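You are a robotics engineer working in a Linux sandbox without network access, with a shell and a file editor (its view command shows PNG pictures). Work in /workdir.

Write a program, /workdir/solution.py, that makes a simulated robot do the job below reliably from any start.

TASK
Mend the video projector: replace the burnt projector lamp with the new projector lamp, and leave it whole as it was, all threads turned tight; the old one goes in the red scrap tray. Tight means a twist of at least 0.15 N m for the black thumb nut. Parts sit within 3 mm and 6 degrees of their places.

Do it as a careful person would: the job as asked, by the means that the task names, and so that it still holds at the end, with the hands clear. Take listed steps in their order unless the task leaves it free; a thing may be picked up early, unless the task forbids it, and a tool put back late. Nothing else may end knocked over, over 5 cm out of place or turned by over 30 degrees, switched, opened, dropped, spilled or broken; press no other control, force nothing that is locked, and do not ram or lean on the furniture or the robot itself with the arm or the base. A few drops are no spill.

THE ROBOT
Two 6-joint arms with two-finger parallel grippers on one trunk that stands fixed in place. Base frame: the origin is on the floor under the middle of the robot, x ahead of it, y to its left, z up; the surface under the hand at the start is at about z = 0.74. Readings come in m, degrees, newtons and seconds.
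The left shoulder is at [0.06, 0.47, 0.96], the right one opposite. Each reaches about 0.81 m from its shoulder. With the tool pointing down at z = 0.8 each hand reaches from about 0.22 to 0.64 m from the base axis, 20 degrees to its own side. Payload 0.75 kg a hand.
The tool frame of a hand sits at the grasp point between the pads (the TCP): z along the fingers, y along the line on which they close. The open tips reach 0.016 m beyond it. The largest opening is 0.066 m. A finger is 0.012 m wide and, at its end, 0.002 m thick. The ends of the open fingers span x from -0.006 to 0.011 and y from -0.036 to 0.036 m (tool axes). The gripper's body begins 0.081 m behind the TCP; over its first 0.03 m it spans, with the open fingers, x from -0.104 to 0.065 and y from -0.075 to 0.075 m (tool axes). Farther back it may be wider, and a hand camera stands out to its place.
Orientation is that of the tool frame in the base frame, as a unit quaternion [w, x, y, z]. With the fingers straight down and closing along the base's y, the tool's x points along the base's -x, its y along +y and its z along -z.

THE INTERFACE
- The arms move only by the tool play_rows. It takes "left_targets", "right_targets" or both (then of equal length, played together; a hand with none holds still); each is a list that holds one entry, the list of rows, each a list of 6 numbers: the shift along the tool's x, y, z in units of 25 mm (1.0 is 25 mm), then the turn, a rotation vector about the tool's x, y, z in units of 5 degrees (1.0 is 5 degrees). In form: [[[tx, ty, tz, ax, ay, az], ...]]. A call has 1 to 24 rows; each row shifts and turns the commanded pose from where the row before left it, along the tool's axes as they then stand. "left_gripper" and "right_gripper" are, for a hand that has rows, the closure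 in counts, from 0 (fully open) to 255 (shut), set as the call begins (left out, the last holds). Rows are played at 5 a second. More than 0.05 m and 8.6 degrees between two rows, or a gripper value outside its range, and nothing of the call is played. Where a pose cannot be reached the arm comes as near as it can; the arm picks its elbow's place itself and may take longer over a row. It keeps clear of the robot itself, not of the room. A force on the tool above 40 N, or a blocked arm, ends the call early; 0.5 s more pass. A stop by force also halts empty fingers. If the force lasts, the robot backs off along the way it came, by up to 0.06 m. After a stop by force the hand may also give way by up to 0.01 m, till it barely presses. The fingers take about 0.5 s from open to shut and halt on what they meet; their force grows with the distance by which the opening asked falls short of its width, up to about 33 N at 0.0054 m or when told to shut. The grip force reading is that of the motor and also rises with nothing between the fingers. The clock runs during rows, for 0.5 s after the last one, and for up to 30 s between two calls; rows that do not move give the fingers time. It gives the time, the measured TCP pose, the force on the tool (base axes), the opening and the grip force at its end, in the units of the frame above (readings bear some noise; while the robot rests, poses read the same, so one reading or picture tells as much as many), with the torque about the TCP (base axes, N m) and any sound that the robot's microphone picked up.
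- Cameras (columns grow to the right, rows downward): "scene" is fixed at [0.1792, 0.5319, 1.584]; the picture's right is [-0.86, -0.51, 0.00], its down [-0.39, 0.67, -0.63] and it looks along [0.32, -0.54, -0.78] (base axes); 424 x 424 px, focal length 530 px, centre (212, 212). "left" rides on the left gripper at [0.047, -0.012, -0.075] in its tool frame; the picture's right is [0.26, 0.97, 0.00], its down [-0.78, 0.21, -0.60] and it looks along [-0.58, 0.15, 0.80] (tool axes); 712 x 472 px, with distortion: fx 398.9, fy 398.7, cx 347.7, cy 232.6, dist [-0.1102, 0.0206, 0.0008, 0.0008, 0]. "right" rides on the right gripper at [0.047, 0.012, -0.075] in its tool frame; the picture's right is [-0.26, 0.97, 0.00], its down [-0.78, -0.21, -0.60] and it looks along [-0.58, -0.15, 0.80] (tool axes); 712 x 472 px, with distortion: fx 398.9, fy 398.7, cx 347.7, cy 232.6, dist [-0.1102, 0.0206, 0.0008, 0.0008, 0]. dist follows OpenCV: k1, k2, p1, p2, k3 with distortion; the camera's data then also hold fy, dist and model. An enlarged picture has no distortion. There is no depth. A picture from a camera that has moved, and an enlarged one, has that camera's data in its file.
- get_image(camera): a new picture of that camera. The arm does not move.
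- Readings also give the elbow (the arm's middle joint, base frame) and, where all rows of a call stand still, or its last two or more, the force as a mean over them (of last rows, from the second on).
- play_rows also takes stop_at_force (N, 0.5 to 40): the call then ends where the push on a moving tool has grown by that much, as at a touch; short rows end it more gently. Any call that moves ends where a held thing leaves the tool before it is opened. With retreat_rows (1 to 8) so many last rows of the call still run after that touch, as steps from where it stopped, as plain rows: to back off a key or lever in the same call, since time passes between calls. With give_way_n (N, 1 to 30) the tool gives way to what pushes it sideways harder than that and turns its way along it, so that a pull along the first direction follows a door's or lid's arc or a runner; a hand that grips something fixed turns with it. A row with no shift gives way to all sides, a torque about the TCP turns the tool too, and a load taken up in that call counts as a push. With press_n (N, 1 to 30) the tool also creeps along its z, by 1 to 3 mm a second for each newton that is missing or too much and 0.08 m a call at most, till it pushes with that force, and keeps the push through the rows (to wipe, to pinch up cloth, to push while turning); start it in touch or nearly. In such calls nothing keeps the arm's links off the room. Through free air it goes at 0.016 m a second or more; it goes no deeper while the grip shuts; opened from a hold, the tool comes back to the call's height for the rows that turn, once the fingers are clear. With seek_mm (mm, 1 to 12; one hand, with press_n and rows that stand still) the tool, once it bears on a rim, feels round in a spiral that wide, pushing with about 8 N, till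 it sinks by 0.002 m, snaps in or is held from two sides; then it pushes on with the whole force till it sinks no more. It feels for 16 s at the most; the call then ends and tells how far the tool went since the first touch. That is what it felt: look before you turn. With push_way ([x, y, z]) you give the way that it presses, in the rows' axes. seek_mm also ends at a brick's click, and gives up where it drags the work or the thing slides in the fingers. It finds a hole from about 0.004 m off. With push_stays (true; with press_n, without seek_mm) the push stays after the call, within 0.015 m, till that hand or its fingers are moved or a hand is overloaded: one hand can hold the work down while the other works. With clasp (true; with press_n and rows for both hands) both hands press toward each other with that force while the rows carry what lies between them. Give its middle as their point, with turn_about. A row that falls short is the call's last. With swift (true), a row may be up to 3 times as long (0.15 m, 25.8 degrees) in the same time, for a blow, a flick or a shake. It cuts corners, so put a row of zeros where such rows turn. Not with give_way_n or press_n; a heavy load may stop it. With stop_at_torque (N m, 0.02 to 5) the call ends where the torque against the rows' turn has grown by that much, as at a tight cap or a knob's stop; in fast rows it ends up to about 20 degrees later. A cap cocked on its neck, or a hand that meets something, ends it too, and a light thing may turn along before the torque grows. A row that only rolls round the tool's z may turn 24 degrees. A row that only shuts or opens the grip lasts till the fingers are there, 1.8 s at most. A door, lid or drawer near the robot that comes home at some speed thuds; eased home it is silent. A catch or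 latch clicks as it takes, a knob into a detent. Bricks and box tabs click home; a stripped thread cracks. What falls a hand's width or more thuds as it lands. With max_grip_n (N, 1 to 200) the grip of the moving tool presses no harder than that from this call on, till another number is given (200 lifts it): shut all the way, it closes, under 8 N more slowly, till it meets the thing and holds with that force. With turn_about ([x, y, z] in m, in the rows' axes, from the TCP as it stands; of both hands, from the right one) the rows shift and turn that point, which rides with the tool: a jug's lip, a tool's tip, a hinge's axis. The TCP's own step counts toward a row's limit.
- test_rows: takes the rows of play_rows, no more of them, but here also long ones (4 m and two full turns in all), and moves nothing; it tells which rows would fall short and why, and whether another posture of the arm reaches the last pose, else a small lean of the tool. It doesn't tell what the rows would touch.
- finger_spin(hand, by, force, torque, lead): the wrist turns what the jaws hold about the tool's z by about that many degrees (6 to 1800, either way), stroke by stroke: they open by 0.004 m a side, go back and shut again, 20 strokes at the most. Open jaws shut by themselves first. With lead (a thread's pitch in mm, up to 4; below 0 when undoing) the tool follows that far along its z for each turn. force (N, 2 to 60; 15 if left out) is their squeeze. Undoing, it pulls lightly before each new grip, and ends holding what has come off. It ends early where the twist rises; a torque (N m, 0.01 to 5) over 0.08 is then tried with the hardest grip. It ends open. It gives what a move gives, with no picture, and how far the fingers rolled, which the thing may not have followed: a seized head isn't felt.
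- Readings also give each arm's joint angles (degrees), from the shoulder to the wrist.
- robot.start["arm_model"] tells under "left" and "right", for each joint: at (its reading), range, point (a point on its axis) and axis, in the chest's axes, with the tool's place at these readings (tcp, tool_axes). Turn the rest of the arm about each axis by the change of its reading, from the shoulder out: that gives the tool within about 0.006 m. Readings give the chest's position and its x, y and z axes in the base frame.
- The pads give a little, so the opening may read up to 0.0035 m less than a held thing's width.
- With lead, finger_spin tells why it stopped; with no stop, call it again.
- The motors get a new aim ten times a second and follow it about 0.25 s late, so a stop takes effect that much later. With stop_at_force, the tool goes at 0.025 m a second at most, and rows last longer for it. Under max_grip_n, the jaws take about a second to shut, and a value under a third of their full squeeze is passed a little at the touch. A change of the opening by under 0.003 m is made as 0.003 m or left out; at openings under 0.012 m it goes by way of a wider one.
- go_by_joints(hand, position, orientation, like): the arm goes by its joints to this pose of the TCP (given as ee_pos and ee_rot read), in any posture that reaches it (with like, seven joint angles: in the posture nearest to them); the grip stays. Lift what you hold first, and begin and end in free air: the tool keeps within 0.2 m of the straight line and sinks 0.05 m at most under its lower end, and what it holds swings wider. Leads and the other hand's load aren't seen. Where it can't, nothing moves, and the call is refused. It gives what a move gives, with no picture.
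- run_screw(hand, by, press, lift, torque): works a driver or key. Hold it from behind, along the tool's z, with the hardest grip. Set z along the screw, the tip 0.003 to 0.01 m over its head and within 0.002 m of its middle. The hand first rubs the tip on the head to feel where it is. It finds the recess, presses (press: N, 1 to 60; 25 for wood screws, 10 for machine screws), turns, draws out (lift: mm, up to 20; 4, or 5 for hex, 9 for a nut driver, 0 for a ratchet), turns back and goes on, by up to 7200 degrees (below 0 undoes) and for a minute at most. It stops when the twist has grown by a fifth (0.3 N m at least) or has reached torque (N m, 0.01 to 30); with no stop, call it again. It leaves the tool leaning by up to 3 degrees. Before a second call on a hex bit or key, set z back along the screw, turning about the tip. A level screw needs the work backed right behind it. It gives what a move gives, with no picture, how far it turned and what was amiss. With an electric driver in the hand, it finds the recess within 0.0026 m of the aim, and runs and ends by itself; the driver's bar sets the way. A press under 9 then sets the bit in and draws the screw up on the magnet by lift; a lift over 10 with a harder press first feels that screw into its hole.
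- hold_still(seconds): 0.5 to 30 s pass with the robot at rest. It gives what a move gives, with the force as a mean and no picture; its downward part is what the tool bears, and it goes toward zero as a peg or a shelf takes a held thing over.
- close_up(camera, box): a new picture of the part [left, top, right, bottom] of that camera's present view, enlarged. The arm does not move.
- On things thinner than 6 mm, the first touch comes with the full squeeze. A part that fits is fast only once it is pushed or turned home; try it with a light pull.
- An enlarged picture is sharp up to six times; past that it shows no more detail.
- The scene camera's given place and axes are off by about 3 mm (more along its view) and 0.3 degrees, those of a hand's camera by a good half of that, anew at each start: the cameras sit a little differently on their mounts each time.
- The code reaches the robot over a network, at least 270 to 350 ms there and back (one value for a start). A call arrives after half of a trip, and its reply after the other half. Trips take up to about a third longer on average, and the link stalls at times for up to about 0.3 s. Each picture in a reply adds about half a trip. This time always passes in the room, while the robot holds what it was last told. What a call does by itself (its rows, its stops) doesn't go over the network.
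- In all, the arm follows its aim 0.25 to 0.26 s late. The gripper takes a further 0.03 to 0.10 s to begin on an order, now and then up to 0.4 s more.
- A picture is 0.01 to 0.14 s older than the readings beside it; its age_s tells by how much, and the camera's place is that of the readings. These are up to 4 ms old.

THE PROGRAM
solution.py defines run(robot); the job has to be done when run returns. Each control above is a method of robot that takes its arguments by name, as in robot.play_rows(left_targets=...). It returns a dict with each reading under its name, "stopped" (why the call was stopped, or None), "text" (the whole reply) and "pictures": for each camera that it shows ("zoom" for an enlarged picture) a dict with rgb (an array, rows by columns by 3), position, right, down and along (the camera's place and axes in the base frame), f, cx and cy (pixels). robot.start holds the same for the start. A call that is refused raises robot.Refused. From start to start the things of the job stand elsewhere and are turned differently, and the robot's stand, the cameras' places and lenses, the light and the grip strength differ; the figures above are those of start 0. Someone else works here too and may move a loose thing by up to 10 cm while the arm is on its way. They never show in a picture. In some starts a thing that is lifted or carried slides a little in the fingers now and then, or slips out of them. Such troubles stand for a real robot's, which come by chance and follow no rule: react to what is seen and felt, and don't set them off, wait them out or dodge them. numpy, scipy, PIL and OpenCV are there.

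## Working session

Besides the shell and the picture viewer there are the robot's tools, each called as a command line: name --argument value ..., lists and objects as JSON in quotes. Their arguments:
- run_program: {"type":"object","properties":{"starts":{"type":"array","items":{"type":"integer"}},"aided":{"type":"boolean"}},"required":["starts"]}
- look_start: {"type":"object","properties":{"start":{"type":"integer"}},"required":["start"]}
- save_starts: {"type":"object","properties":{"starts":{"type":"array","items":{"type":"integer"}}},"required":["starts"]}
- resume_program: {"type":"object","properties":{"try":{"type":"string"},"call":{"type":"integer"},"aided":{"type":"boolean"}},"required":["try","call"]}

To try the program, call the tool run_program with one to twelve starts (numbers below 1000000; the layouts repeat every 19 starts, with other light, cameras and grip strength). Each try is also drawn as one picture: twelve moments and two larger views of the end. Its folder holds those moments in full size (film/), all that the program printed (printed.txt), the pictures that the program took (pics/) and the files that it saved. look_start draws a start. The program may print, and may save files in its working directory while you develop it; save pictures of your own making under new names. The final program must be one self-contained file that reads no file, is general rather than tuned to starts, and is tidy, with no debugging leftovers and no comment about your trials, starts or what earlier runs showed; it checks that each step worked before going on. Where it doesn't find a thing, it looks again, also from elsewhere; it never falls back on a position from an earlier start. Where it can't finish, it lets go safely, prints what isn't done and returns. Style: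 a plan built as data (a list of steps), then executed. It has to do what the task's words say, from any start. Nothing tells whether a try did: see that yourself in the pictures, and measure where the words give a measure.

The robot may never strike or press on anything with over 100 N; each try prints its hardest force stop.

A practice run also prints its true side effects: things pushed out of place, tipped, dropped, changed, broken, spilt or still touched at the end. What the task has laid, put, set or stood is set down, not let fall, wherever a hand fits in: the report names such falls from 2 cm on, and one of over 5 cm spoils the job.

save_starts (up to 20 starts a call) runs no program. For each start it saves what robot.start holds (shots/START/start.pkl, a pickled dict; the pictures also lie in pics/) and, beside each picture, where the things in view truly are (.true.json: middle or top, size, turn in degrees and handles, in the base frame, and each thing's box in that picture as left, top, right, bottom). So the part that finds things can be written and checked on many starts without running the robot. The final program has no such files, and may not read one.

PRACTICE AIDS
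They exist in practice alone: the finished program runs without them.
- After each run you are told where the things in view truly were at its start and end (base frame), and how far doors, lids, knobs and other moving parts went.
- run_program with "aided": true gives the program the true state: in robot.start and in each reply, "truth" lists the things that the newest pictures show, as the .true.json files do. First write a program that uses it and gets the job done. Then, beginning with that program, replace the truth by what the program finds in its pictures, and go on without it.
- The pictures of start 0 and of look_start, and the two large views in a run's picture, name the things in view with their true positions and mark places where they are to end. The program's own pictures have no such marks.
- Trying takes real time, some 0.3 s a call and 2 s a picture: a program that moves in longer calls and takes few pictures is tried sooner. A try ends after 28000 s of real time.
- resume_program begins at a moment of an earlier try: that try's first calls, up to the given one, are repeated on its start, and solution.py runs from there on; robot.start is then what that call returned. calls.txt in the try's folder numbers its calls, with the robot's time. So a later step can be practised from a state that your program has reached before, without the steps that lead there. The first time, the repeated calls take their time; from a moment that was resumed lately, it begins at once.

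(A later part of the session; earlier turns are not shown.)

```bash
cd /workdir && ls && wc -l src/*.py && cat build.py && cat sub.py
```

```text
arm0.py
build.py
bundle.py
cal.py
ckblob.py
dv.py
dv2.py
dv3.py
dv4.py
e1.py
e2.py
e3.py
e4.py
fake.py
fake2.py
fb.py
kin0.py
lib0.py
mont.py
pics
runs
shots
sk3.py
solution.py
src
start0
stats.py
sub.py
t1.py
t2.py
tmp
vis0.py
   76 src/a_math.py
  124 src/b_shapes.py
  168 src/c_vision.py
  263 src/d_arm.py
   92 src/e_things.py
  522 src/f_job.py
   10 src/g_run.py
   30 src/y_try.py
   89 src/z_dev.py
 1374 total
import sys,base64,pickle,os
# build.py [last] [run_dir first]   |  build.py final
parts=''.join(open(f'src/{f}.py').read() for f in ('a_math','b_shapes','c_vision','d_arm','e_things','f_job'))
a=sys.argv[1:]
if a and a[0]=='final': open('solution.py','w').write(parts+open('src/g_run.py').read()); sys.exit()
last=int(a[0]) if a else 99; blob=None; first=0
if len(a)>1:
    first=int(a[2]); raw=open(f'{a[1]}/ck{first}.pkl','rb').read(); blob=base64.b64encode(raw).decode(); t=pickle.loads(raw)['t']
    print('call',[l.split()[0] for l in open(a[1]+'/calls.txt') if l[0].isdigit() and abs(float(l.split()[1])-t)<0.051])
extra=open('src/y_try.py').read() if os.path.exists('src/y_try.py') else ''
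open('solution.py','w').write(parts+open('src/z_dev.py').read()+extra+f'\nBLOB={blob!r}\nFIRST,LAST={first},{last}\n')
def sub(f,a,b):
    f='/workdir/src/'+[x for x in __import__('os').listdir('/workdir/src') if x[0]==f][0]
    s=open(f).read(); assert s.count(a)==1,(f,a,s.count(a)); open(f,'w').write(s.replace(a,b))
```

```bash
cd /workdir && cat src/a_math.py src/b_shapes.py
```

```text
from itertools import product

import cv2
import numpy as np
from scipy.spatial import ConvexHull
from scipy.spatial.transform import Rotation

MM = 0.001
DOWN = np.diag([-1.0, 1.0, -1.0, 1.0])


class Trouble(Exception):
    """A step did not work out."""


# ---------------------------------------------------------------- poses

def pose(position=(0, 0, 0), rotation=np.eye(3)):
    T = np.eye(4)
    T[:3, :3], T[:3, 3] = rotation, position
    return T


def twist(vector):
    """Pose from a shift and a rotation vector."""
    vector = np.asarray(vector, float)
    return pose(vector[:3], cv2.Rodrigues(vector[3:])[0])


def untwist(T):
    return np.r_[T[:3, 3], Rotation.from_matrix(T[:3, :3]).as_rotvec()]


def turn(axis, degrees):
    return twist(np.r_[0, 0, 0, np.eye(3)["xyz".index(axis)] * np.radians(degrees)])


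def up(height):
    return pose((0, 0, height))


def inverse(T):
    return pose(-T[:3, :3].T @ T[:3, 3], T[:3, :3].T)


def apply(T, points):
    return np.asarray(points) @ T[:3, :3].T + T[:3, 3]


def unit(v):
    return v / (np.linalg.norm(v, axis=-1, keepdims=True) + 1e-12)


def yaw_of(T):
    """Heading in degrees, taken from the y axis."""
    return np.degrees(np.arctan2(-T[0, 1], T[1, 1]))


def tilt_of(T):
    return np.degrees(np.arccos(np.clip(abs(T[2, 2]), 0, 1)))


def nearest_rotation(columns):
    u, _, vt = np.linalg.svd(np.array(columns, float).T)
    return u @ vt


def gap(A, B):
    """Shift and rotation vector, in base axes, that lead from pose A to pose B."""
    return np.r_[B[:3, 3] - A[:3, 3], Rotation.from_matrix(B[:3, :3] @ A[:3, :3].T).as_rotvec()]


def nudged(T, vector):
    """T shifted and turned about its own origin, in base axes."""
    return pose(T[:3, 3] + vector[:3], twist(vector)[:3, :3] @ T[:3, :3])



# ---------------------------------------------------------------- shapes (in mm, origin under the middle)

DARK, LIGHT, RED, YELLOW, EITHER = range(5)
CUES = np.float32([[-1, -1, -1], [1, 1, 1], [2, -1, -1], [1, 1, -2], [1, 1, 1]]) / 3
Z = np.array([0.0, 0.0, 1.0])


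def oblong(x0, x1, y0, y1):
    return [(x0, y0), (x1, y0), (x1, y1), (x0, y1)]


def circle(radius, x=0, y=0, sides=16):
    return [(x + radius * np.cos(a), y + radius * np.sin(a)) for a in np.arange(sides) * 2 * np.pi / sides]


def edge(a, b, inward, cue, face=Z, other=-Z, spacing=3, least=1, radius=0):
    """Samples of an edge, or of the axis of a rounded one; it shows where just one of its faces is turned to the camera."""
    count = max(least, round(np.linalg.norm(b - a) / spacing))
    return [np.r_[(a + (b - a) * (i + 0.5) / count) * MM, unit(b - a), inward, face, other, cue, radius * MM]
            for i in range(count)]


def walls(corners, z):
    """Ends and outward normal of each side of a counterclockwise polygon."""
    points = np.array([(x, y, z) for x, y in corners], float)
    return [(a, b, unit(np.cross(b - a, Z))) for a, b in zip(points, np.roll(points, -1, 0))]


def patch(corners, z, cue, spacing=3, least=1):
    """Outline of a level patch that stands out from its surroundings by the cue."""
    return [sample for a, b, out in walls(corners, z) for sample in edge(a, b, -out, cue, Z, -Z, spacing, least)]


def prism(corners, bottom, top, cue, radius=0, spacing=3):
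    """Silhouette of an upright prism; that of an oblong may have its edges rounded by a radius."""
    corners = corners - radius * np.sign(corners - np.mean(corners, 0))
    sides, rise, samples = walls(corners, bottom + radius), Z * (top - bottom - 2 * radius), []
    for (a, b, out), (_, _, before) in zip(sides, sides[-1:] + sides):
        for start, end, other in ((a, b, -Z), (a + rise, b + rise, Z), (a, a + rise, before)):
            samples += edge(start, end, -out - other, cue, out, other, spacing, 1, radius)
    return samples


def hull(points):
    return ConvexHull(np.array(points) * MM).equations


def block(corners, bottom, top):
    """A solid that hides edges, slightly shrunk so that it spares its own."""
    return hull([(x, y, z) for x, y in corners for z in (bottom, top)]) + [0, 0, 0, 0.3 * MM]


def fingers(opening):
    """The fingers and their bases as solids."""
    finger = [(8, 0, 17), (8, 3.5, 17), (-3, 0, 20), (-3, 3.5, 20), (15, 0, -20), (16, 19, -20),
              (22, 0, -45), (22, 32, -45), (-23, 0, -42), (-23, 32, -42)]
    base = [(x, y, z) for x, z in circle(20, 3, -45, 12) + [(-30, -75), (25, -75)] for y in (8, 55)]
    return [hull([(x, side * (y + opening / MM / 2 - 1), z) for x, y, z in part])
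            for part in (finger, base) for side in (-1, 1)]


def underside(opening):
    """Points of the hand that touch first on its way down: fingers, their bases, the camera with its view, and body."""
    half = opening / MM / 2
    layers = [(17, -6, 11, half + 4), (0, -12, 14, half + 12), (-25, -23, 24, half + 42),
              (-45, 24, 44, 10), (-62, 30, 80, 35), (-81, -104, 65, 75)]
    return np.array([(x, y, z) for z, x0, x1, y1 in layers for x in np.linspace(x0, x1, int((x1 - x0) / 10) + 2)
                     for y in np.linspace(-y1, y1, int(y1 / 5) + 2)]) * MM


class Shape:
    """Edges to look for (outlines, and marks that look the same against any background), solids that hide edges,
    the turn in degrees after which it looks the same, and points of it that are red."""

    def __init__(self, outlines, marks=(), solids=(), period=360, red=()):
        self.edges, self.solids, self.period = np.vstack([*outlines, *marks]), solids, period
        self.middle, self.red = self.edges[:, :3].mean(0), np.reshape(red, (-1, 3)) * MM
        self.marks = Shape(marks, (), solids, period) if marks else self


def jaws(opening, camera_side):
    """The fingers' silhouettes as their camera sees them; it sits nearer to one of them."""
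    near = [(14.83, 16.59, -16.54), (8.21, 0.48, 18.22), (-1.35, -0.07, 16.13), (-25.85, 6.72, -49.88)]
    far = [(16.09, 18.66, -22.28), (8.49, 0.03, 16.99), (-1.5, -0.29, 16.28), (-22.22, 5.65, -40.28)]
    outlines = []
    for side, corners in ((camera_side, near), (-camera_side, far)):
        corners = (np.array(corners) + (0, opening / MM / 2, 0)) * (1, side, 1)
        outlines += [edge(a, b, unit(corners.mean(0) - (a + b) / 2), DARK, spacing=2) for a, b in zip(corners, corners[1:])]
    return Shape(outlines)


STUD, STUD_TOP = 56, 33
STUDS = [circle(3, 0, y) for y in (-STUD, STUD)]
BUTTONS = [circle(6.2, 48.2 + x, 140.2 + y) for x, y in ((0, 0), (18, 0), (-18, 0), (0, 19), (0, -19))]
SLOTS = [oblong(-30, 30, y - 1.5, y + 1.5) for y in (-36, -29, -22, -15, 15, 22, 29, 36)]
LID, STRIP, STRIP_GRIP = oblong(-47.8, 47.8, -71.9, 71.9), oblong(-7.9, 7.9, -63.8, 63.8), oblong(-6.75, 6.75, -19.7, 19.7)
ARROW_HEAD = [(24.9, 7.4), (30.1, 7.4), (22.1, 21.2), (14.1, 7.4), (19.2, 7.4)]
LAMP_BODY = oblong(-35.1, 35.1, -29.1, 29.1)
LAMP_SOLIDS = [block(oblong(-34, 34, -28, 28), 1, 51), block(oblong(-28.5, -17, -15.5, 15.5), 52, 67)]

PROJECTOR = Shape(
    [prism(oblong(-95.2, 95.2, -85.4, 195.3), -74, 0, LIGHT, 3.7, 6), *(prism(stud, 0, 31.7, EITHER) for stud in STUDS)],
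    [patch(oblong(-39.8, 39.6, -33.55, 33.55), -0.9, DARK, 2), patch([(-31, 36.9), (-13, 36.9), (-22, 51.3)], 0, RED, 2),
     patch(oblong(-86.8, -56.9, -64.9, 64.9), 0, YELLOW), *(patch(button, 0, DARK) for button in BUTTONS)],
    [block(oblong(-92, 92, -82, 192), -70, -5)])
COVER = Shape(
    [patch(LID, 20.8, EITHER)],
    [*(patch(slot, 21, DARK, 6, 3) for slot in SLOTS), *(patch(circle(3.95, 0, y), 20.7, EITHER) for y in (-STUD, STUD))],
    [block(LID, 0, 20.8), block(oblong(-28, 28, -6, 6), 21, 36)], 180)
BAR = Shape(
    [prism(STRIP, 0, 8.6, YELLOW), patch(STRIP_GRIP, 17, EITHER), *(patch(circle(3.7, 0, y), 8.6, EITHER) for y in (-STUD, STUD))],
    [], [block(STRIP, 0, 8.6), block(STRIP_GRIP, 8.6, 17)], 180)
NUT = Shape([prism(circle(12.75, sides=72), 5.7, 13.6, DARK)], [], [block(circle(12), 6, 13)], 0)
NEW_LAMP = Shape(
    [prism(LAMP_BODY, 0, 52.2, DARK, 1.5)],
    [patch(oblong(12, 32.2, -23.1, 23.1), 52.5, LIGHT, 2), patch([(19.2, -4.6), (24.9, -4.6)] + ARROW_HEAD, 52.5, RED, 2)],
    LAMP_SOLIDS)
OLD_LAMP = Shape(
    [prism(LAMP_BODY, 0, 52.2, EITHER, 1.5)],
    [patch(circle(9, 22.5, -12.9), 52.5, DARK), patch([(19.2, 2.1), (24.9, 2.1)] + ARROW_HEAD, 52.5, RED, 2)],
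    LAMP_SOLIDS)
TRAY = Shape([patch(oblong(-61.2, 61.2, -61.2, 61.2), 28, RED, 4)], [], [], 90, [(x, y, 25) for x, y in circle(55, sides=32)])
```

```bash
cd /workdir && cat src/c_vision.py
```

```text
# ---------------------------------------------------------------- pictures

def sample(image, pixels):
    pixels = pixels.astype(np.float32)
    return cv2.remap(image, pixels[..., 0], pixels[..., 1], cv2.INTER_LINEAR, borderMode=cv2.BORDER_REPLICATE)


def hides(planes, eye, points):
    """Which points a convex solid hides from the eye."""
    rate = (points - eye) @ planes[:, :3].T + 1e-12
    reach = -(planes[:, :3] @ eye + planes[:, 3]) / rate
    enters, leaves = np.where(rate < 0, reach, -np.inf).max(1), np.where(rate > 0, reach, np.inf).min(1)
    return (enters < leaves) & (enters < 1) & (leaves > 0)


def camera_of(picture):
    return pose(picture["position"], nearest_rotation([picture["right"], picture["down"], picture["along"]]))


def merit(fit):
    _, share, count = fit
    return share * count ** 0.3


class View:
    """A picture with its camera. Solids, given with their poses, hide what is looked for."""

    def __init__(self, picture, camera):
        self.image = cv2.GaussianBlur(picture["rgb"].astype(np.float32), (0, 0), 0.8) + 14
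        self.size = np.array(self.image.shape[1::-1])
        self.focal = np.array([picture["f"], picture.get("fy", picture["f"])])
        self.centre = np.array([picture["cx"], picture["cy"]])
        self.dist = np.array(picture.get("dist", np.zeros(5)), float)
        self.pose, self.eye = camera, camera[:3, 3]
        self.solids, self.maps = [], {}

    def pixels(self, points):
        local = (points - self.eye) @ self.pose[:3, :3]
        x, y = np.clip(local[..., :2] / np.maximum(local[..., 2:], 1e-3), -2, 2).T
        k1, k2, p1, p2, _ = self.dist
        r = x * x + y * y
        k = 1 + k1 * r + k2 * r * r
        bent = [x * k + 2 * p1 * x * y + p2 * (r + 2 * x * x), y * k + p1 * (r + 2 * y * y) + 2 * p2 * x * y]
        return np.array(bent).T * self.focal + self.centre

    def ray(self, pixel):
        flat = cv2.undistortPoints(((pixel - self.centre) / self.focal).reshape(1, 1, 2), np.eye(3), self.dist)
        return self.pose[:3, :3] @ np.append(flat, 1)

    def shows(self, points, solids, margin=-4):
        pixels = self.pixels(points)
        shown = ((pixels > -margin) & (pixels < self.size + margin)).all(1)
        for place, solid in solids:
            back = inverse(place)
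            shown &= ~hides(solid, apply(back, self.eye), apply(back, points))
        return shown

    def lacks_red(self, shape, T):
        points = apply(T, shape.red)
        pixels = self.pixels(points)[self.shows(points, self.solids)]
        return len(pixels) < 3 or np.median(np.log(sample(self.image, pixels[None])) @ CUES[RED]) < 0.3

    def edges(self, shape, T, margin=-4):
        """The samples of a shape at T that should show: points, pixels, inward normals and cues."""
        E = shape.edges.copy()
        sight = apply(inverse(T), self.eye) - E[:, :3]
        across = unit(np.cross(E[:, 3:6], sight))
        E[:, :3] -= across * np.sign((across * E[:, 6:9]).sum(1, keepdims=True)) * E[:, 16:]
        E = E[(sight * E[:, 9:12]).sum(1) * (sight * E[:, 12:15]).sum(1) < 0]
        E = E[self.shows(apply(T, E[:, :3]), [(T, own) for own in shape.solids] + self.solids * (margin < 0), margin)]
        points = apply(T, E[:, :3])
        pixels = self.pixels(points)
        along, inward = (self.pixels(points + 1e-4 * E[:, i:i + 3] @ T[:3, :3].T) - pixels for i in (3, 6))
        normals = unit(along[:, ::-1] * [-1, 1])
        normals *= np.where((normals * inward).sum(1) < 0, -1, 1)[:, None]
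        return E[:, :3], pixels, normals, E[:, 15].astype(int)

    def evidence(self, cue, sector, stride, pad):
        """How much each pixel looks like an edge of one cue and direction."""
        if cue not in self.maps:
            level = cv2.GaussianBlur(np.log(self.image) @ CUES[cue], (0, 0), 0.5 * stride)
            self.maps[cue] = [cv2.Sobel(level, cv2.CV_32F, dx, 1 - dx)[::stride, ::stride] / 8 for dx in (1, 0)]
        if (cue, sector, pad) not in self.maps:
            gx, gy = self.maps[cue]
            strength = np.hypot(gx, gy) + 1e-6
            match = (gx * np.cos(sector * np.pi / 12) + gy * np.sin(sector * np.pi / 12)) / strength
            match = np.abs(match) if cue == EITHER else np.maximum(match, 0)
            match = (match ** 6 * strength ** 2 / (strength ** 2 + 0.025 ** 2)).astype(np.float32)
            self.maps[cue, sector, pad] = np.pad(cv2.GaussianBlur(match, (0, 0), 0.8), pad)
        return self.maps[cue, sector, pad]

    def slide(self, shape, T, radius):
        """Best place of a shape within some pixels of where T shows it: its score and its pose."""
        stride = 2 if self.size[0] > 500 else 1
        _, pixels, normals, cues = self.edges(shape, T, radius / 2)
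        if len(pixels) < 12:
            return 0, T
        pick = slice(None, None, len(pixels) // 130 + 1)
        sectors = np.round(np.arctan2(normals[:, 1], normals[:, 0]) * 12 / np.pi).astype(int) % 24
        r = int(radius / stride)
        total = np.zeros((2 * r + 1, 2 * r + 1), np.float32)
        for (u, v), cue, sector in zip(np.round(pixels[pick] / stride).astype(int) + r + 2, cues[pick], sectors[pick]):
            total += self.evidence(cue, sector, stride, 2 * r + 2)[v:v + 2 * r + 1, u:u + 2 * r + 1]
        shift = (np.array(np.unravel_index(total.argmax(), total.shape))[::-1] - r) * stride
        depth = (apply(T, shape.middle) - self.eye) @ self.pose[:3, 2]
        moved = (self.ray(pixels.mean(0) + shift) - self.ray(pixels.mean(0))) * depth
        return total.max() / len(pixels[pick]) * np.sqrt(len(pixels)), pose(moved) @ T

    def measure(self, pixels, normals, cues, reach):
        """How far along each normal the nearest edge lies, within a reach in pixels, and whether there is one."""
        steps = np.arange(-reach - 1, reach + 1.1, 0.5)
        profile = sample(self.image, pixels[:, None] + steps[:, None] * normals[:, None])
        slope = ((profile[:, 2:] - profile[:, :-2]) / profile.mean(1)[:, None] * CUES[cues][:, None]).sum(2)
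        slope = np.where(cues[:, None] == EITHER, np.abs(slope), slope)
        crests = slope[:, 1:-1] * (slope[:, 1:-1] >= np.maximum(slope[:, :-2], slope[:, 2:]))
        peak = (crests / (1 + (steps[2:-2] / reach) ** 2)).argmax(1) + 1
        before, best, after = (slope[np.arange(len(peak)), peak + i] for i in (-1, 0, 1))
        bend = np.minimum(before - 2 * best + after, -1e-9)
        offset = steps[peak + 1] + np.clip(0.25 * (before - after) / bend, -0.5, 0.5)
        return offset, (best > 0.03) & (best >= before) & (best >= after)

    def fit(self, shape, T, expected, pivot, spread):
        """Pull the edges of a shape at T onto those in the picture.

        The pose may differ from the expected one by a spread (mm, degrees) about the axes of a pivot, or else its own.
        Gives the pose, and the share and the number of samples that lie on an edge.
        """
        pivot = expected @ pose(shape.middle) if pivot is None else pivot
        stiffness = np.diag(1 / np.r_[np.array(spread[:3]) * MM, np.radians(spread[3:])] ** 2)
        back = inverse(pivot) @ expected
        state = untwist(inverse(pivot) @ T @ inverse(back))
        for reach in (10, 7, 5, 4, 3, 2, 2):
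            points, pixels, normals, cues = self.edges(shape, pivot @ twist(state) @ back)
            if len(points) < 12:
                return T, 0, 0
            offset, found = self.measure(pixels, normals, cues, reach)
            J = np.array([((self.pixels(apply(pivot @ twist(state + 1e-5 * axis) @ back, points)) - pixels)
                           * normals).sum(1) / 1e-5 for axis in np.eye(6)]).T
            change = np.zeros(6)
            for _ in range(6):
                weight = 0.5 * found / (1 + ((offset - J @ change) / (0.2 * reach + 0.1)) ** 2)
                change = np.linalg.solve(J.T @ (J * weight[:, None]) + stiffness, J.T @ (weight * offset) - stiffness @ state)
            state = state + change
        T = pivot @ twist(state) @ back
        allowed = np.maximum(1.2, 0.45 * MM * self.focal[0] / np.linalg.norm(apply(T, points) - self.eye, axis=1))
        good = found & (np.abs(offset - J @ change) < allowed) & (not (len(shape.red) and self.lacks_red(shape, T)))
        return T, good.mean(), good.sum()

    def find(self, shape, expected, pivot, spread, radius, swing, roam=0, allowed=lambda T: True):
        """Search round the expected pose: by pixels, by degrees of heading and by metres over the table."""
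        middle = apply(expected, shape.middle)
        swing = min(swing, shape.period / 2)
        yaws = np.linspace(-swing, swing, 2 * int(np.ceil(swing / (3 if swing < 20 else 6))) + 1)
        tile = np.linalg.norm(middle - self.eye) * 1.2 * radius / self.focal[0]
        offsets = np.arange(-int(roam / tile + 0.5), int(roam / tile + 0.5) + 1) * tile
        heights = (0,) if roam or spread[2] < 3 else (-7 * MM, 0, 7 * MM)
        guesses = [self.slide(shape, pose((x, y, z)) @ expected @ turn("z", yaw), radius)
                   for x in offsets for y in offsets for z in heights for yaw in yaws]
        fits = []
        for _, T in sorted(guesses, key=lambda guess: -guess[0]):
            way = apply(T, shape.middle) - self.eye
            level = pose(way * (middle[2] - self.eye[2] - way[2]) / way[2]) @ T
            if len(fits) < 4 and allowed(level):
                start = self.slide(shape, level, 12)[1] if roam else T
                fits.append(self.fit(shape, start, level if roam else expected, pivot, spread))
        return max(fits, key=merit, default=(expected, 0, 0))
```

```bash
cd /workdir && cat src/d_arm.py
```

```text
# ---------------------------------------------------------------- arms

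JOINTS = [0, 1, 3, 4, 5, 6]
FRICTION = np.radians([0.2, 0.55, 0.35, 0.1, 0.1, 0.3])
WEIGHTLESS = np.array([1, 0, 0, 0, 0, 1], bool)
LEVER = np.array([1, 1, 1, 0.3, 0.3, 0.3])
STRAIGHT = np.radians(30)
WRIST_LIMIT = 163
TOUCH = 5
TCP = np.zeros(3)


class Arm:
    """One arm. Its poses are true ones: the readings, put right by what its camera has shown.

    The joints rest short of their aim, so each aim leads the wanted angle by the joint's friction
    and by what the readings have shown to be missing.
    """

    def __init__(self, bot, side):
        self.bot, self.side = bot, side
        start = bot.robot.start
        model = start["arm_model"][side]
        chest = pose(start["chest position"], nearest_rotation(start["chest axes"]))
        self.zero = np.radians(model["at"])[JOINTS]
        self.limits = np.radians(model["range"])[JOINTS]
        self.points = apply(chest, model["point"])[JOINTS]
        self.axes = unit(np.array(model["axis"]) @ chest[:3, :3].T)[JOINTS]
        self.tool = chest @ pose(model["tcp"], nearest_rotation(model["tool_axes"]))
        self.roll_sign = np.sign(self.axes[5] @ self.tool[:3, 2])
        self.sent, self.q = self.reading(), self.joints()
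        self.home = pose((0.33, np.sign(self.points[0][1]) * 0.42, 1.02)) @ DOWN
        self.error, self.lead, self.sense = np.zeros((3, 6))
        self.sighted, self.aligned, self.load = None, False, None
        self.mount, self.calibrated = inverse(self.reading()) @ camera_of(start["pictures"][side]), False
        self.calibrate(start["pictures"][side])

    def calibrate(self, picture):
        """Find the camera's true place on the hand from how it sees the open fingers."""
        shape, view = jaws(self.get("grip_width"), np.sign(self.mount[1, 3])), View(picture, self.mount)
        seen, share, _ = view.find(shape, np.eye(4), self.mount, (3, 3, 5, 0.2, 0.2, 0.2), 36, 0)
        if share > 0.6:
            self.mount, self.calibrated = inverse(seen) @ self.mount, True

    # ------------------------------------------------------------ kinematics

    def forward(self, q):
        """Tool pose as read, and its Jacobian."""
        T, axes, points = np.eye(4), [], []
        for axis, point, angle in zip(self.axes, self.points, q - self.zero):
            axes.append(T[:3, :3] @ axis)
            points.append(apply(T, point))
            R = cv2.Rodrigues(axis * angle)[0]
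            T = T @ pose(point - R @ point, R)
        T = T @ self.tool
        return T, np.vstack([np.cross(axes, T[:3, 3] - np.array(points)).T, np.array(axes).T])

    def solve(self, T, q, straight=STRAIGHT):
        """Joint angles near q for the read pose T; the tool leans where the elbow would get too straight."""
        q, weights = q.copy(), LEVER ** 2.7
        for _ in range(50):
            now, J = self.forward(q)
            J, miss = J * weights[:, None], gap(now, T) * weights
            step = np.linalg.solve(J.T @ J + 1e-9 * np.eye(6), J.T @ miss)
            if q[2] + step[2] < straight:
                bend = max(straight - q[2], -0.3)
                step = np.insert(np.linalg.lstsq(np.delete(J, 2, 1), miss - J[:, 2] * bend, rcond=None)[0], 2, bend)
            q += step / max(1, np.abs(step).max() / 0.3)
            if np.abs(step).max() < 1e-5:
                break
        return q

    def get(self, name):
        return self.bot.state[f"{self.side}_{name}"]

    def reading(self):
        return pose(self.get("ee_pos"), Rotation.from_quat(np.roll(self.get("ee_rot"), -1)).as_matrix())

    def joints(self):
        return self.solve(self.reading(), np.radians(self.get("joint angles"))[JOINTS], 0.1)

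    def outward(self, T):
        """The turn from straight ahead to the direction in which a pose lies from the shoulder."""
        x, y = T[:2, 3] - self.points[0][:2]
        return turn("z", np.degrees(np.arctan2(y, x)))

    def distance(self, T):
        return np.linalg.norm(T[:2, 3] - self.points[0][:2])

    def corrected(self, T, way=1):
        """The true pose for a read one, or the other way round. The error swings with the arm."""
        return nudged(T, way * (self.error.reshape(2, 3) @ self.outward(T)[:3, :3].T).ravel())

    def believe(self, T):
        """Take T as the tool's true pose."""
        self.error = (gap(self.reading(), T).reshape(2, 3) @ self.outward(self.reading())[:3, :3]).ravel()

    def at(self):
        return self.corrected(self.reading())

    def goal(self):
        return self.corrected(self.forward(self.q)[0])

    def joints_for(self, T, near):
        return self.solve(self.corrected(T, -1), near)

    def roll_for(self, T):
        return (yaw_of(self.outward(T)) - yaw_of(T) + 180) % 360 - 180

    def strain(self, T):
        """Degrees by which the pose T takes the joints past their comfortable range."""
        roll = self.roll_for(T)
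        T = T @ turn("z", -roll)
        q = self.joints_for(T, self.joints_for(pose(T[:3, 3]) @ self.outward(T) @ DOWN, self.zero))
        miss = np.linalg.norm(gap(self.corrected(self.forward(q)[0]), T) * LEVER)
        room = np.degrees(np.minimum(q - self.limits[:, 0], self.limits[:, 1] - q)[:5].min())
        return max(38 - np.degrees(q[2]) + 0.6 * miss / MM, 8 - room, abs(roll) - WRIST_LIMIT + 8, 0)

    def wrist(self):
        """Roll of the wrist about the tool's z, in degrees."""
        return np.degrees(self.q[5]) * self.roll_sign

    def twist(self):
        """Torque with which the wrist turns clockwise, its own friction included."""
        return -np.dot(self.get("moment"), self.reading()[:3, 2])

    # ------------------------------------------------------------ motion

    def send(self, aims, closure=None, **options):
        """Play commanded poses as rows; gives the reason of a stop, or None."""
        if closure is not None:
            options[f"{self.side}_gripper"] = int(closure)
        rows = []
        for aim in aims:
            step = untwist(inverse(self.sent) @ aim)
            limit = 23.95 if np.abs(step[:5]).max() < 1e-7 else 8.5
            count = int(max(np.linalg.norm(step[:3]) / 0.049, np.degrees(np.linalg.norm(step[3:])) / limit)) + 1
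            for i in range(count):
                shift = twist(step * i / count)[:3, :3].T @ step[:3]
                rows.append(np.round(np.r_[shift / 0.025, np.degrees(step[3:]) / 5] / count, 6).tolist())
            self.sent = aim
        for first in range(0, len(rows), 24):
            reply = self.bot.call("play_rows", **{f"{self.side}_targets": [rows[first:first + 24]]}, **options)
            if "now the measured" in reply["text"]:
                self.sent = self.reading()
            if reply["stopped"]:
                self.q, self.sense = self.joints(), np.zeros(6)
                return reply["stopped"]
        return None

    def aim(self):
        return self.forward(self.q + self.lead + FRICTION * self.sense)[0]

    def route(self, T, step):
        """Joint angles along a straight line to T, turning the way round that the wrist allows."""
        start = self.goal()
        shift = T[:3, 3] - start[:3, 3]
        short = (yaw_of(T) - yaw_of(start) + 180) % 360 - 180
        for swing in (short, short - 360 * np.sign(short)):
            rest = gap(start, turn("z", -swing) @ T)[3:]
            angle = np.hypot(swing, np.degrees(np.linalg.norm(rest)))
            count = int(np.ceil(max(np.linalg.norm(shift) / step, angle / 7, 1)))
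            path = [self.q]
            for t in np.arange(1, count + 1) / count:
                R = (turn("z", swing * t) @ nudged(start, np.r_[0, 0, 0, rest * t]))[:3, :3]
                path.append(self.joints_for(pose(start[:3, 3] + shift * t, R), path[-1]))
            if abs(np.degrees(path[-1][5])) < WRIST_LIMIT + 14:
                break
        return path[1:]

    def move(self, T, step=0.03, closure=None):
        """Move through free air."""
        path, aims = self.route(T, step), []
        moving = np.ptp([self.q] + path, axis=0) > np.radians(0.3)
        self.lead = np.where(moving & WEIGHTLESS, 0, self.lead)
        for q in path:
            self.q, self.sense = q, np.where(moving, np.sign(q - self.q), self.sense)
            aims.append(self.aim())
        stopped = self.send(aims + aims[-1:], closure)
        if stopped:
            raise Trouble(f"the {self.side} arm was {stopped}")

    def take_stock(self):
        """Go on from where the joints truly are, with the same aim."""
        q = self.joints()
        self.q, self.lead = q, np.clip(self.q + self.lead - q, -0.15, 0.15)

    def steer(self, T, point=None):
        """One step from where the tool truly is toward T. Given a point that rides with the tool, the wrist alone
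        brings it over its place, and the heavy joints only see to the height."""
        self.take_stock()
        now, q = self.at(), self.q
        miss = gap(now, T)
        wanted = self.solve(nudged(self.reading(), miss if point is None else miss * np.eye(6)[2]), q, min(q[2], STRAIGHT))
        if point is not None:
            J = self.forward(q)[1]
            J[:3] += np.cross(J[3:].T, now[:3, :3] @ point).T
            wanted[3:] += np.linalg.solve(J[[0, 1, 5], 3:], np.r_[(apply(T, point) - apply(now, point))[:2], miss[5]])
        self.sense = np.where(np.abs(wanted - q) > np.radians(0.1), np.sign(wanted - q), self.sense)
        aims = []
        for t in np.linspace(0, 0.87, int(np.linalg.norm(miss[:3]) / (3 * MM)) + 2)[1:]:
            self.q = q + t * (wanted - q)
            aims.append(self.aim())
        return self.send(aims + aims[-1:])

    def lift_to(self, height):
        """Go straight up to at least this height."""
        for _ in range(5):
            short = height - self.at()[2, 3]
            if short < 0:
                return
            self.take_stock()
            self.move(up(short + 6 * MM) @ self.at(), 0.01)
        raise Trouble(f"the {self.side} hand doesn't come up")

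    def settle(self, T, within, point=TCP):
        """Move to T in free air, and correct until a point that rides with the tool is over its place."""
        if np.linalg.norm(gap(self.at(), T) * LEVER) > 12 * MM:
            self.move(T, 0.008)
        for attempt in range(8):
            miss, turned = apply(T, point) - apply(self.at(), point), np.degrees(gap(self.at(), T)[3:])
            aside, level = np.linalg.norm(miss[:2]), abs(miss[2]) < 3.5 * MM
            rough = attempt < 3 and (aside > 4 * MM or np.linalg.norm(turned[:2]) > 1.5)
            if level and not rough and aside < within and abs(turned[2]) < within / MM:
                return True
            if self.steer(up(-miss[2] * level) @ T, None if rough else point):
                break
        return False

    def sink(self, T, point=TCP, guided=0.0, beyond=0.0):
        """Lower the tool step by step to T, or beyond, until it bears on something. A point is kept over its place
        while it is higher than where something guides it. Gives the height over T at which it came to rest."""
        limit, lead, height = np.inf, self.lead, np.inf
        for _ in range(30):
            before, height = height, self.at()[2, 3] - T[2, 3]
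            push = self.get("force")[2] - limit
            rubbing = 5 * MM < height < min(guided, before - 0.7 * MM) and push < 1.5 * TOUCH
            if push > 0 and not rubbing:
                self.q, self.lead = self.joints(), lead
                break
            if height < 1.2 * MM - beyond:
                break
            self.take_stock()
            lead = lead if push > 0 else self.lead
            to_go = height - guided if height > guided - 3 * MM else height
            step = min(max(0.7 * to_go * (push < 0), 3.2 * MM), 16 * MM, height + beyond + 0.7 * MM)
            if self.steer(up(height - step) @ T, point) if height > guided else self.steer(up(-step) @ self.at()):
                self.lead = lead
                break
            limit = min(limit, np.clip(self.get("force")[2], 1.5, 7) + TOUCH)
        return self.at()[2, 3] - T[2, 3]

    def roll(self, end):
        """Turn the wrist alone to an angle."""
        self.sense = np.r_[np.zeros(5), self.sense[5]]
        start, degrees = self.aim(), end - self.wrist()
        turns = np.linspace(0, degrees, int(abs(degrees) / 23.9) + 2)[1:]
        self.q = self.q + np.r_[np.zeros(5), np.radians(degrees) * self.roll_sign]
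        self.send([start] + [start @ turn("z", angle) for angle in turns])

    def fingers(self, closure, rows=4, **options):
        return self.send([self.aim()] * rows, closure, **options)
```

```bash
cd /workdir && cat src/e_things.py
```

```text
# ---------------------------------------------------------------- things

BOARD, CASE_TOP = 0.752, 0.830
CLEAR_HEIGHT = CASE_TOP + 56 * MM
FINGERTIP = 17 * MM
HOVER, LOW = 45 * MM, 16 * MM
PITCH, THREAD = 1 * MM, 6 * MM
TIGHT = 0.15
HARDEST, SLIPPING = 200, 25
MOST_LEAN, SPARE = 21, 10
WIDEST = 66 * MM


def at_mm(x, y, z=0):
    return pose(np.array([x, y, z]) * MM)


def passing(width):
    """How far the fingers open to pass a thing of some width."""
    return np.clip(width + 13 * MM, 38 * MM, WIDEST)


def closure(opening):
    return 255 * (1 - opening / WIDEST)


class Thing:
    """A thing of the job. It rides on a base (another thing, a hand or None for the room).

    boxes: the room that it takes (x range, y range, top); grip: the tool's pose on it; handle: the x and y size of
    what the fingers take; seat: its place in the projector; perch: where it rests before it is screwed down;
    entry: the height over the perch from which it is guided; spots: where each hand likes to lay it aside.
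    """

    def __init__(self, name, shape, boxes, grip=None, handle=(0, 0), seat=np.eye(4), entry=0, spots=None):
        self.name, self.shape, self.boxes, self.grip, self.seat, self.spots = name, shape, boxes, grip, seat, spots
        self.handle, self.entry, self.round = np.array(handle) * MM, entry * MM, shape.period == 0
        self.perch = up(THREAD * self.round) @ seat
        self.base, self.local, self.astray, self.width = None, None, False, 0.0

    def span(self, grip):
        """The width between the fingers in a grip."""
        return self.handle[np.abs(grip[:2, 1]).argmax()]

    @property
    def closure(self):
        return closure(passing(self.width))

    def at(self):
        return self.local if self.base is None else self.base.at() @ self.local

    def put(self, base, T):
        self.base, self.local, self.astray = base, T if base is None else inverse(base.at()) @ T, False

    def mislay(self):
        """Take it to have come to rest anyhow, somewhere under its last place."""
        self.base, self.local, self.astray = None, self.at(), True

    def sole(self, T):
        x0, x1, y0, y1, _ = self.boxes[0]
        return apply(T, np.array(list(product(np.linspace(x0, x1, 7), np.linspace(y0, y1, 7), [0]))) * MM)

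    def top(self):
        return self.at()[2, 3] + self.boxes[0][4] * MM

    def depth(self, points):
        """How far the deepest of some points lies within it, in mm; negative where they keep clear."""
        x, y, z = apply(inverse(self.at()), points).T / MM
        return max(np.min([x - x0, x1 - x, y - y0, y1 - y, top - z], axis=0).max() for x0, x1, y0, y1, top in self.boxes)


def make_things():
    lamp = dict(boxes=[(-35, 35, -29, 29, 67)], grip=at_mm(-22.7, 0, 71) @ DOWN @ turn("z", 90), handle=(11.5, 31),
                seat=at_mm(0, 0, -52), entry=52, spots={"right": (-165, 0), "left": (-165, 100)})
    nut = dict(shape=NUT, boxes=[(-13, 13, -13, 13, 14)], grip=at_mm(0, 0, 20) @ DOWN, handle=(25, 25), entry=6,
               spots={"right": (-180, -165), "left": (-180, 165)})
    things = [
        Thing("projector", PROJECTOR, [(-95, 94, -84, 194, 0), (-111, -90, 110, 180, 0),
                                       *((-6, 6, y - 6, y + 6, STUD_TOP) for y in (-STUD, STUD))]),
        Thing("tray", TRAY, [(-62, 62, -62, 62, 4), (-62, -56, -62, 62, 28), (56, 62, -62, 62, 28),
                             (-62, 62, -62, -56, 28), (-62, 62, 56, 62, 28)]),
        Thing("old lamp", OLD_LAMP, **lamp),
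        Thing("new lamp", NEW_LAMP, **lamp),
        Thing("bar", BAR, [(-10, 10, -64, 64, 18)], at_mm(0, 0, 26) @ DOWN, handle=(13.8, 39.6),
              seat=at_mm(0, 0), entry=STUD_TOP, spots={"right": (-165, -30), "left": (-165, 30)}),
        Thing("cover", COVER, [(-48, 48, -72, 72, 21), (-28, 28, -6, 6, 36)], at_mm(0, 0, 40.5) @ DOWN, handle=(56, 12),
              seat=at_mm(0, 0), entry=STUD_TOP - 18, spots={"right": (-90, -180), "left": (-150, 285)}),
        Thing("right nut", seat=at_mm(0, -STUD, 21), **nut),
        Thing("left nut", seat=at_mm(0, STUD, 21), **nut)]
    return {thing.name: thing for thing in things}
```

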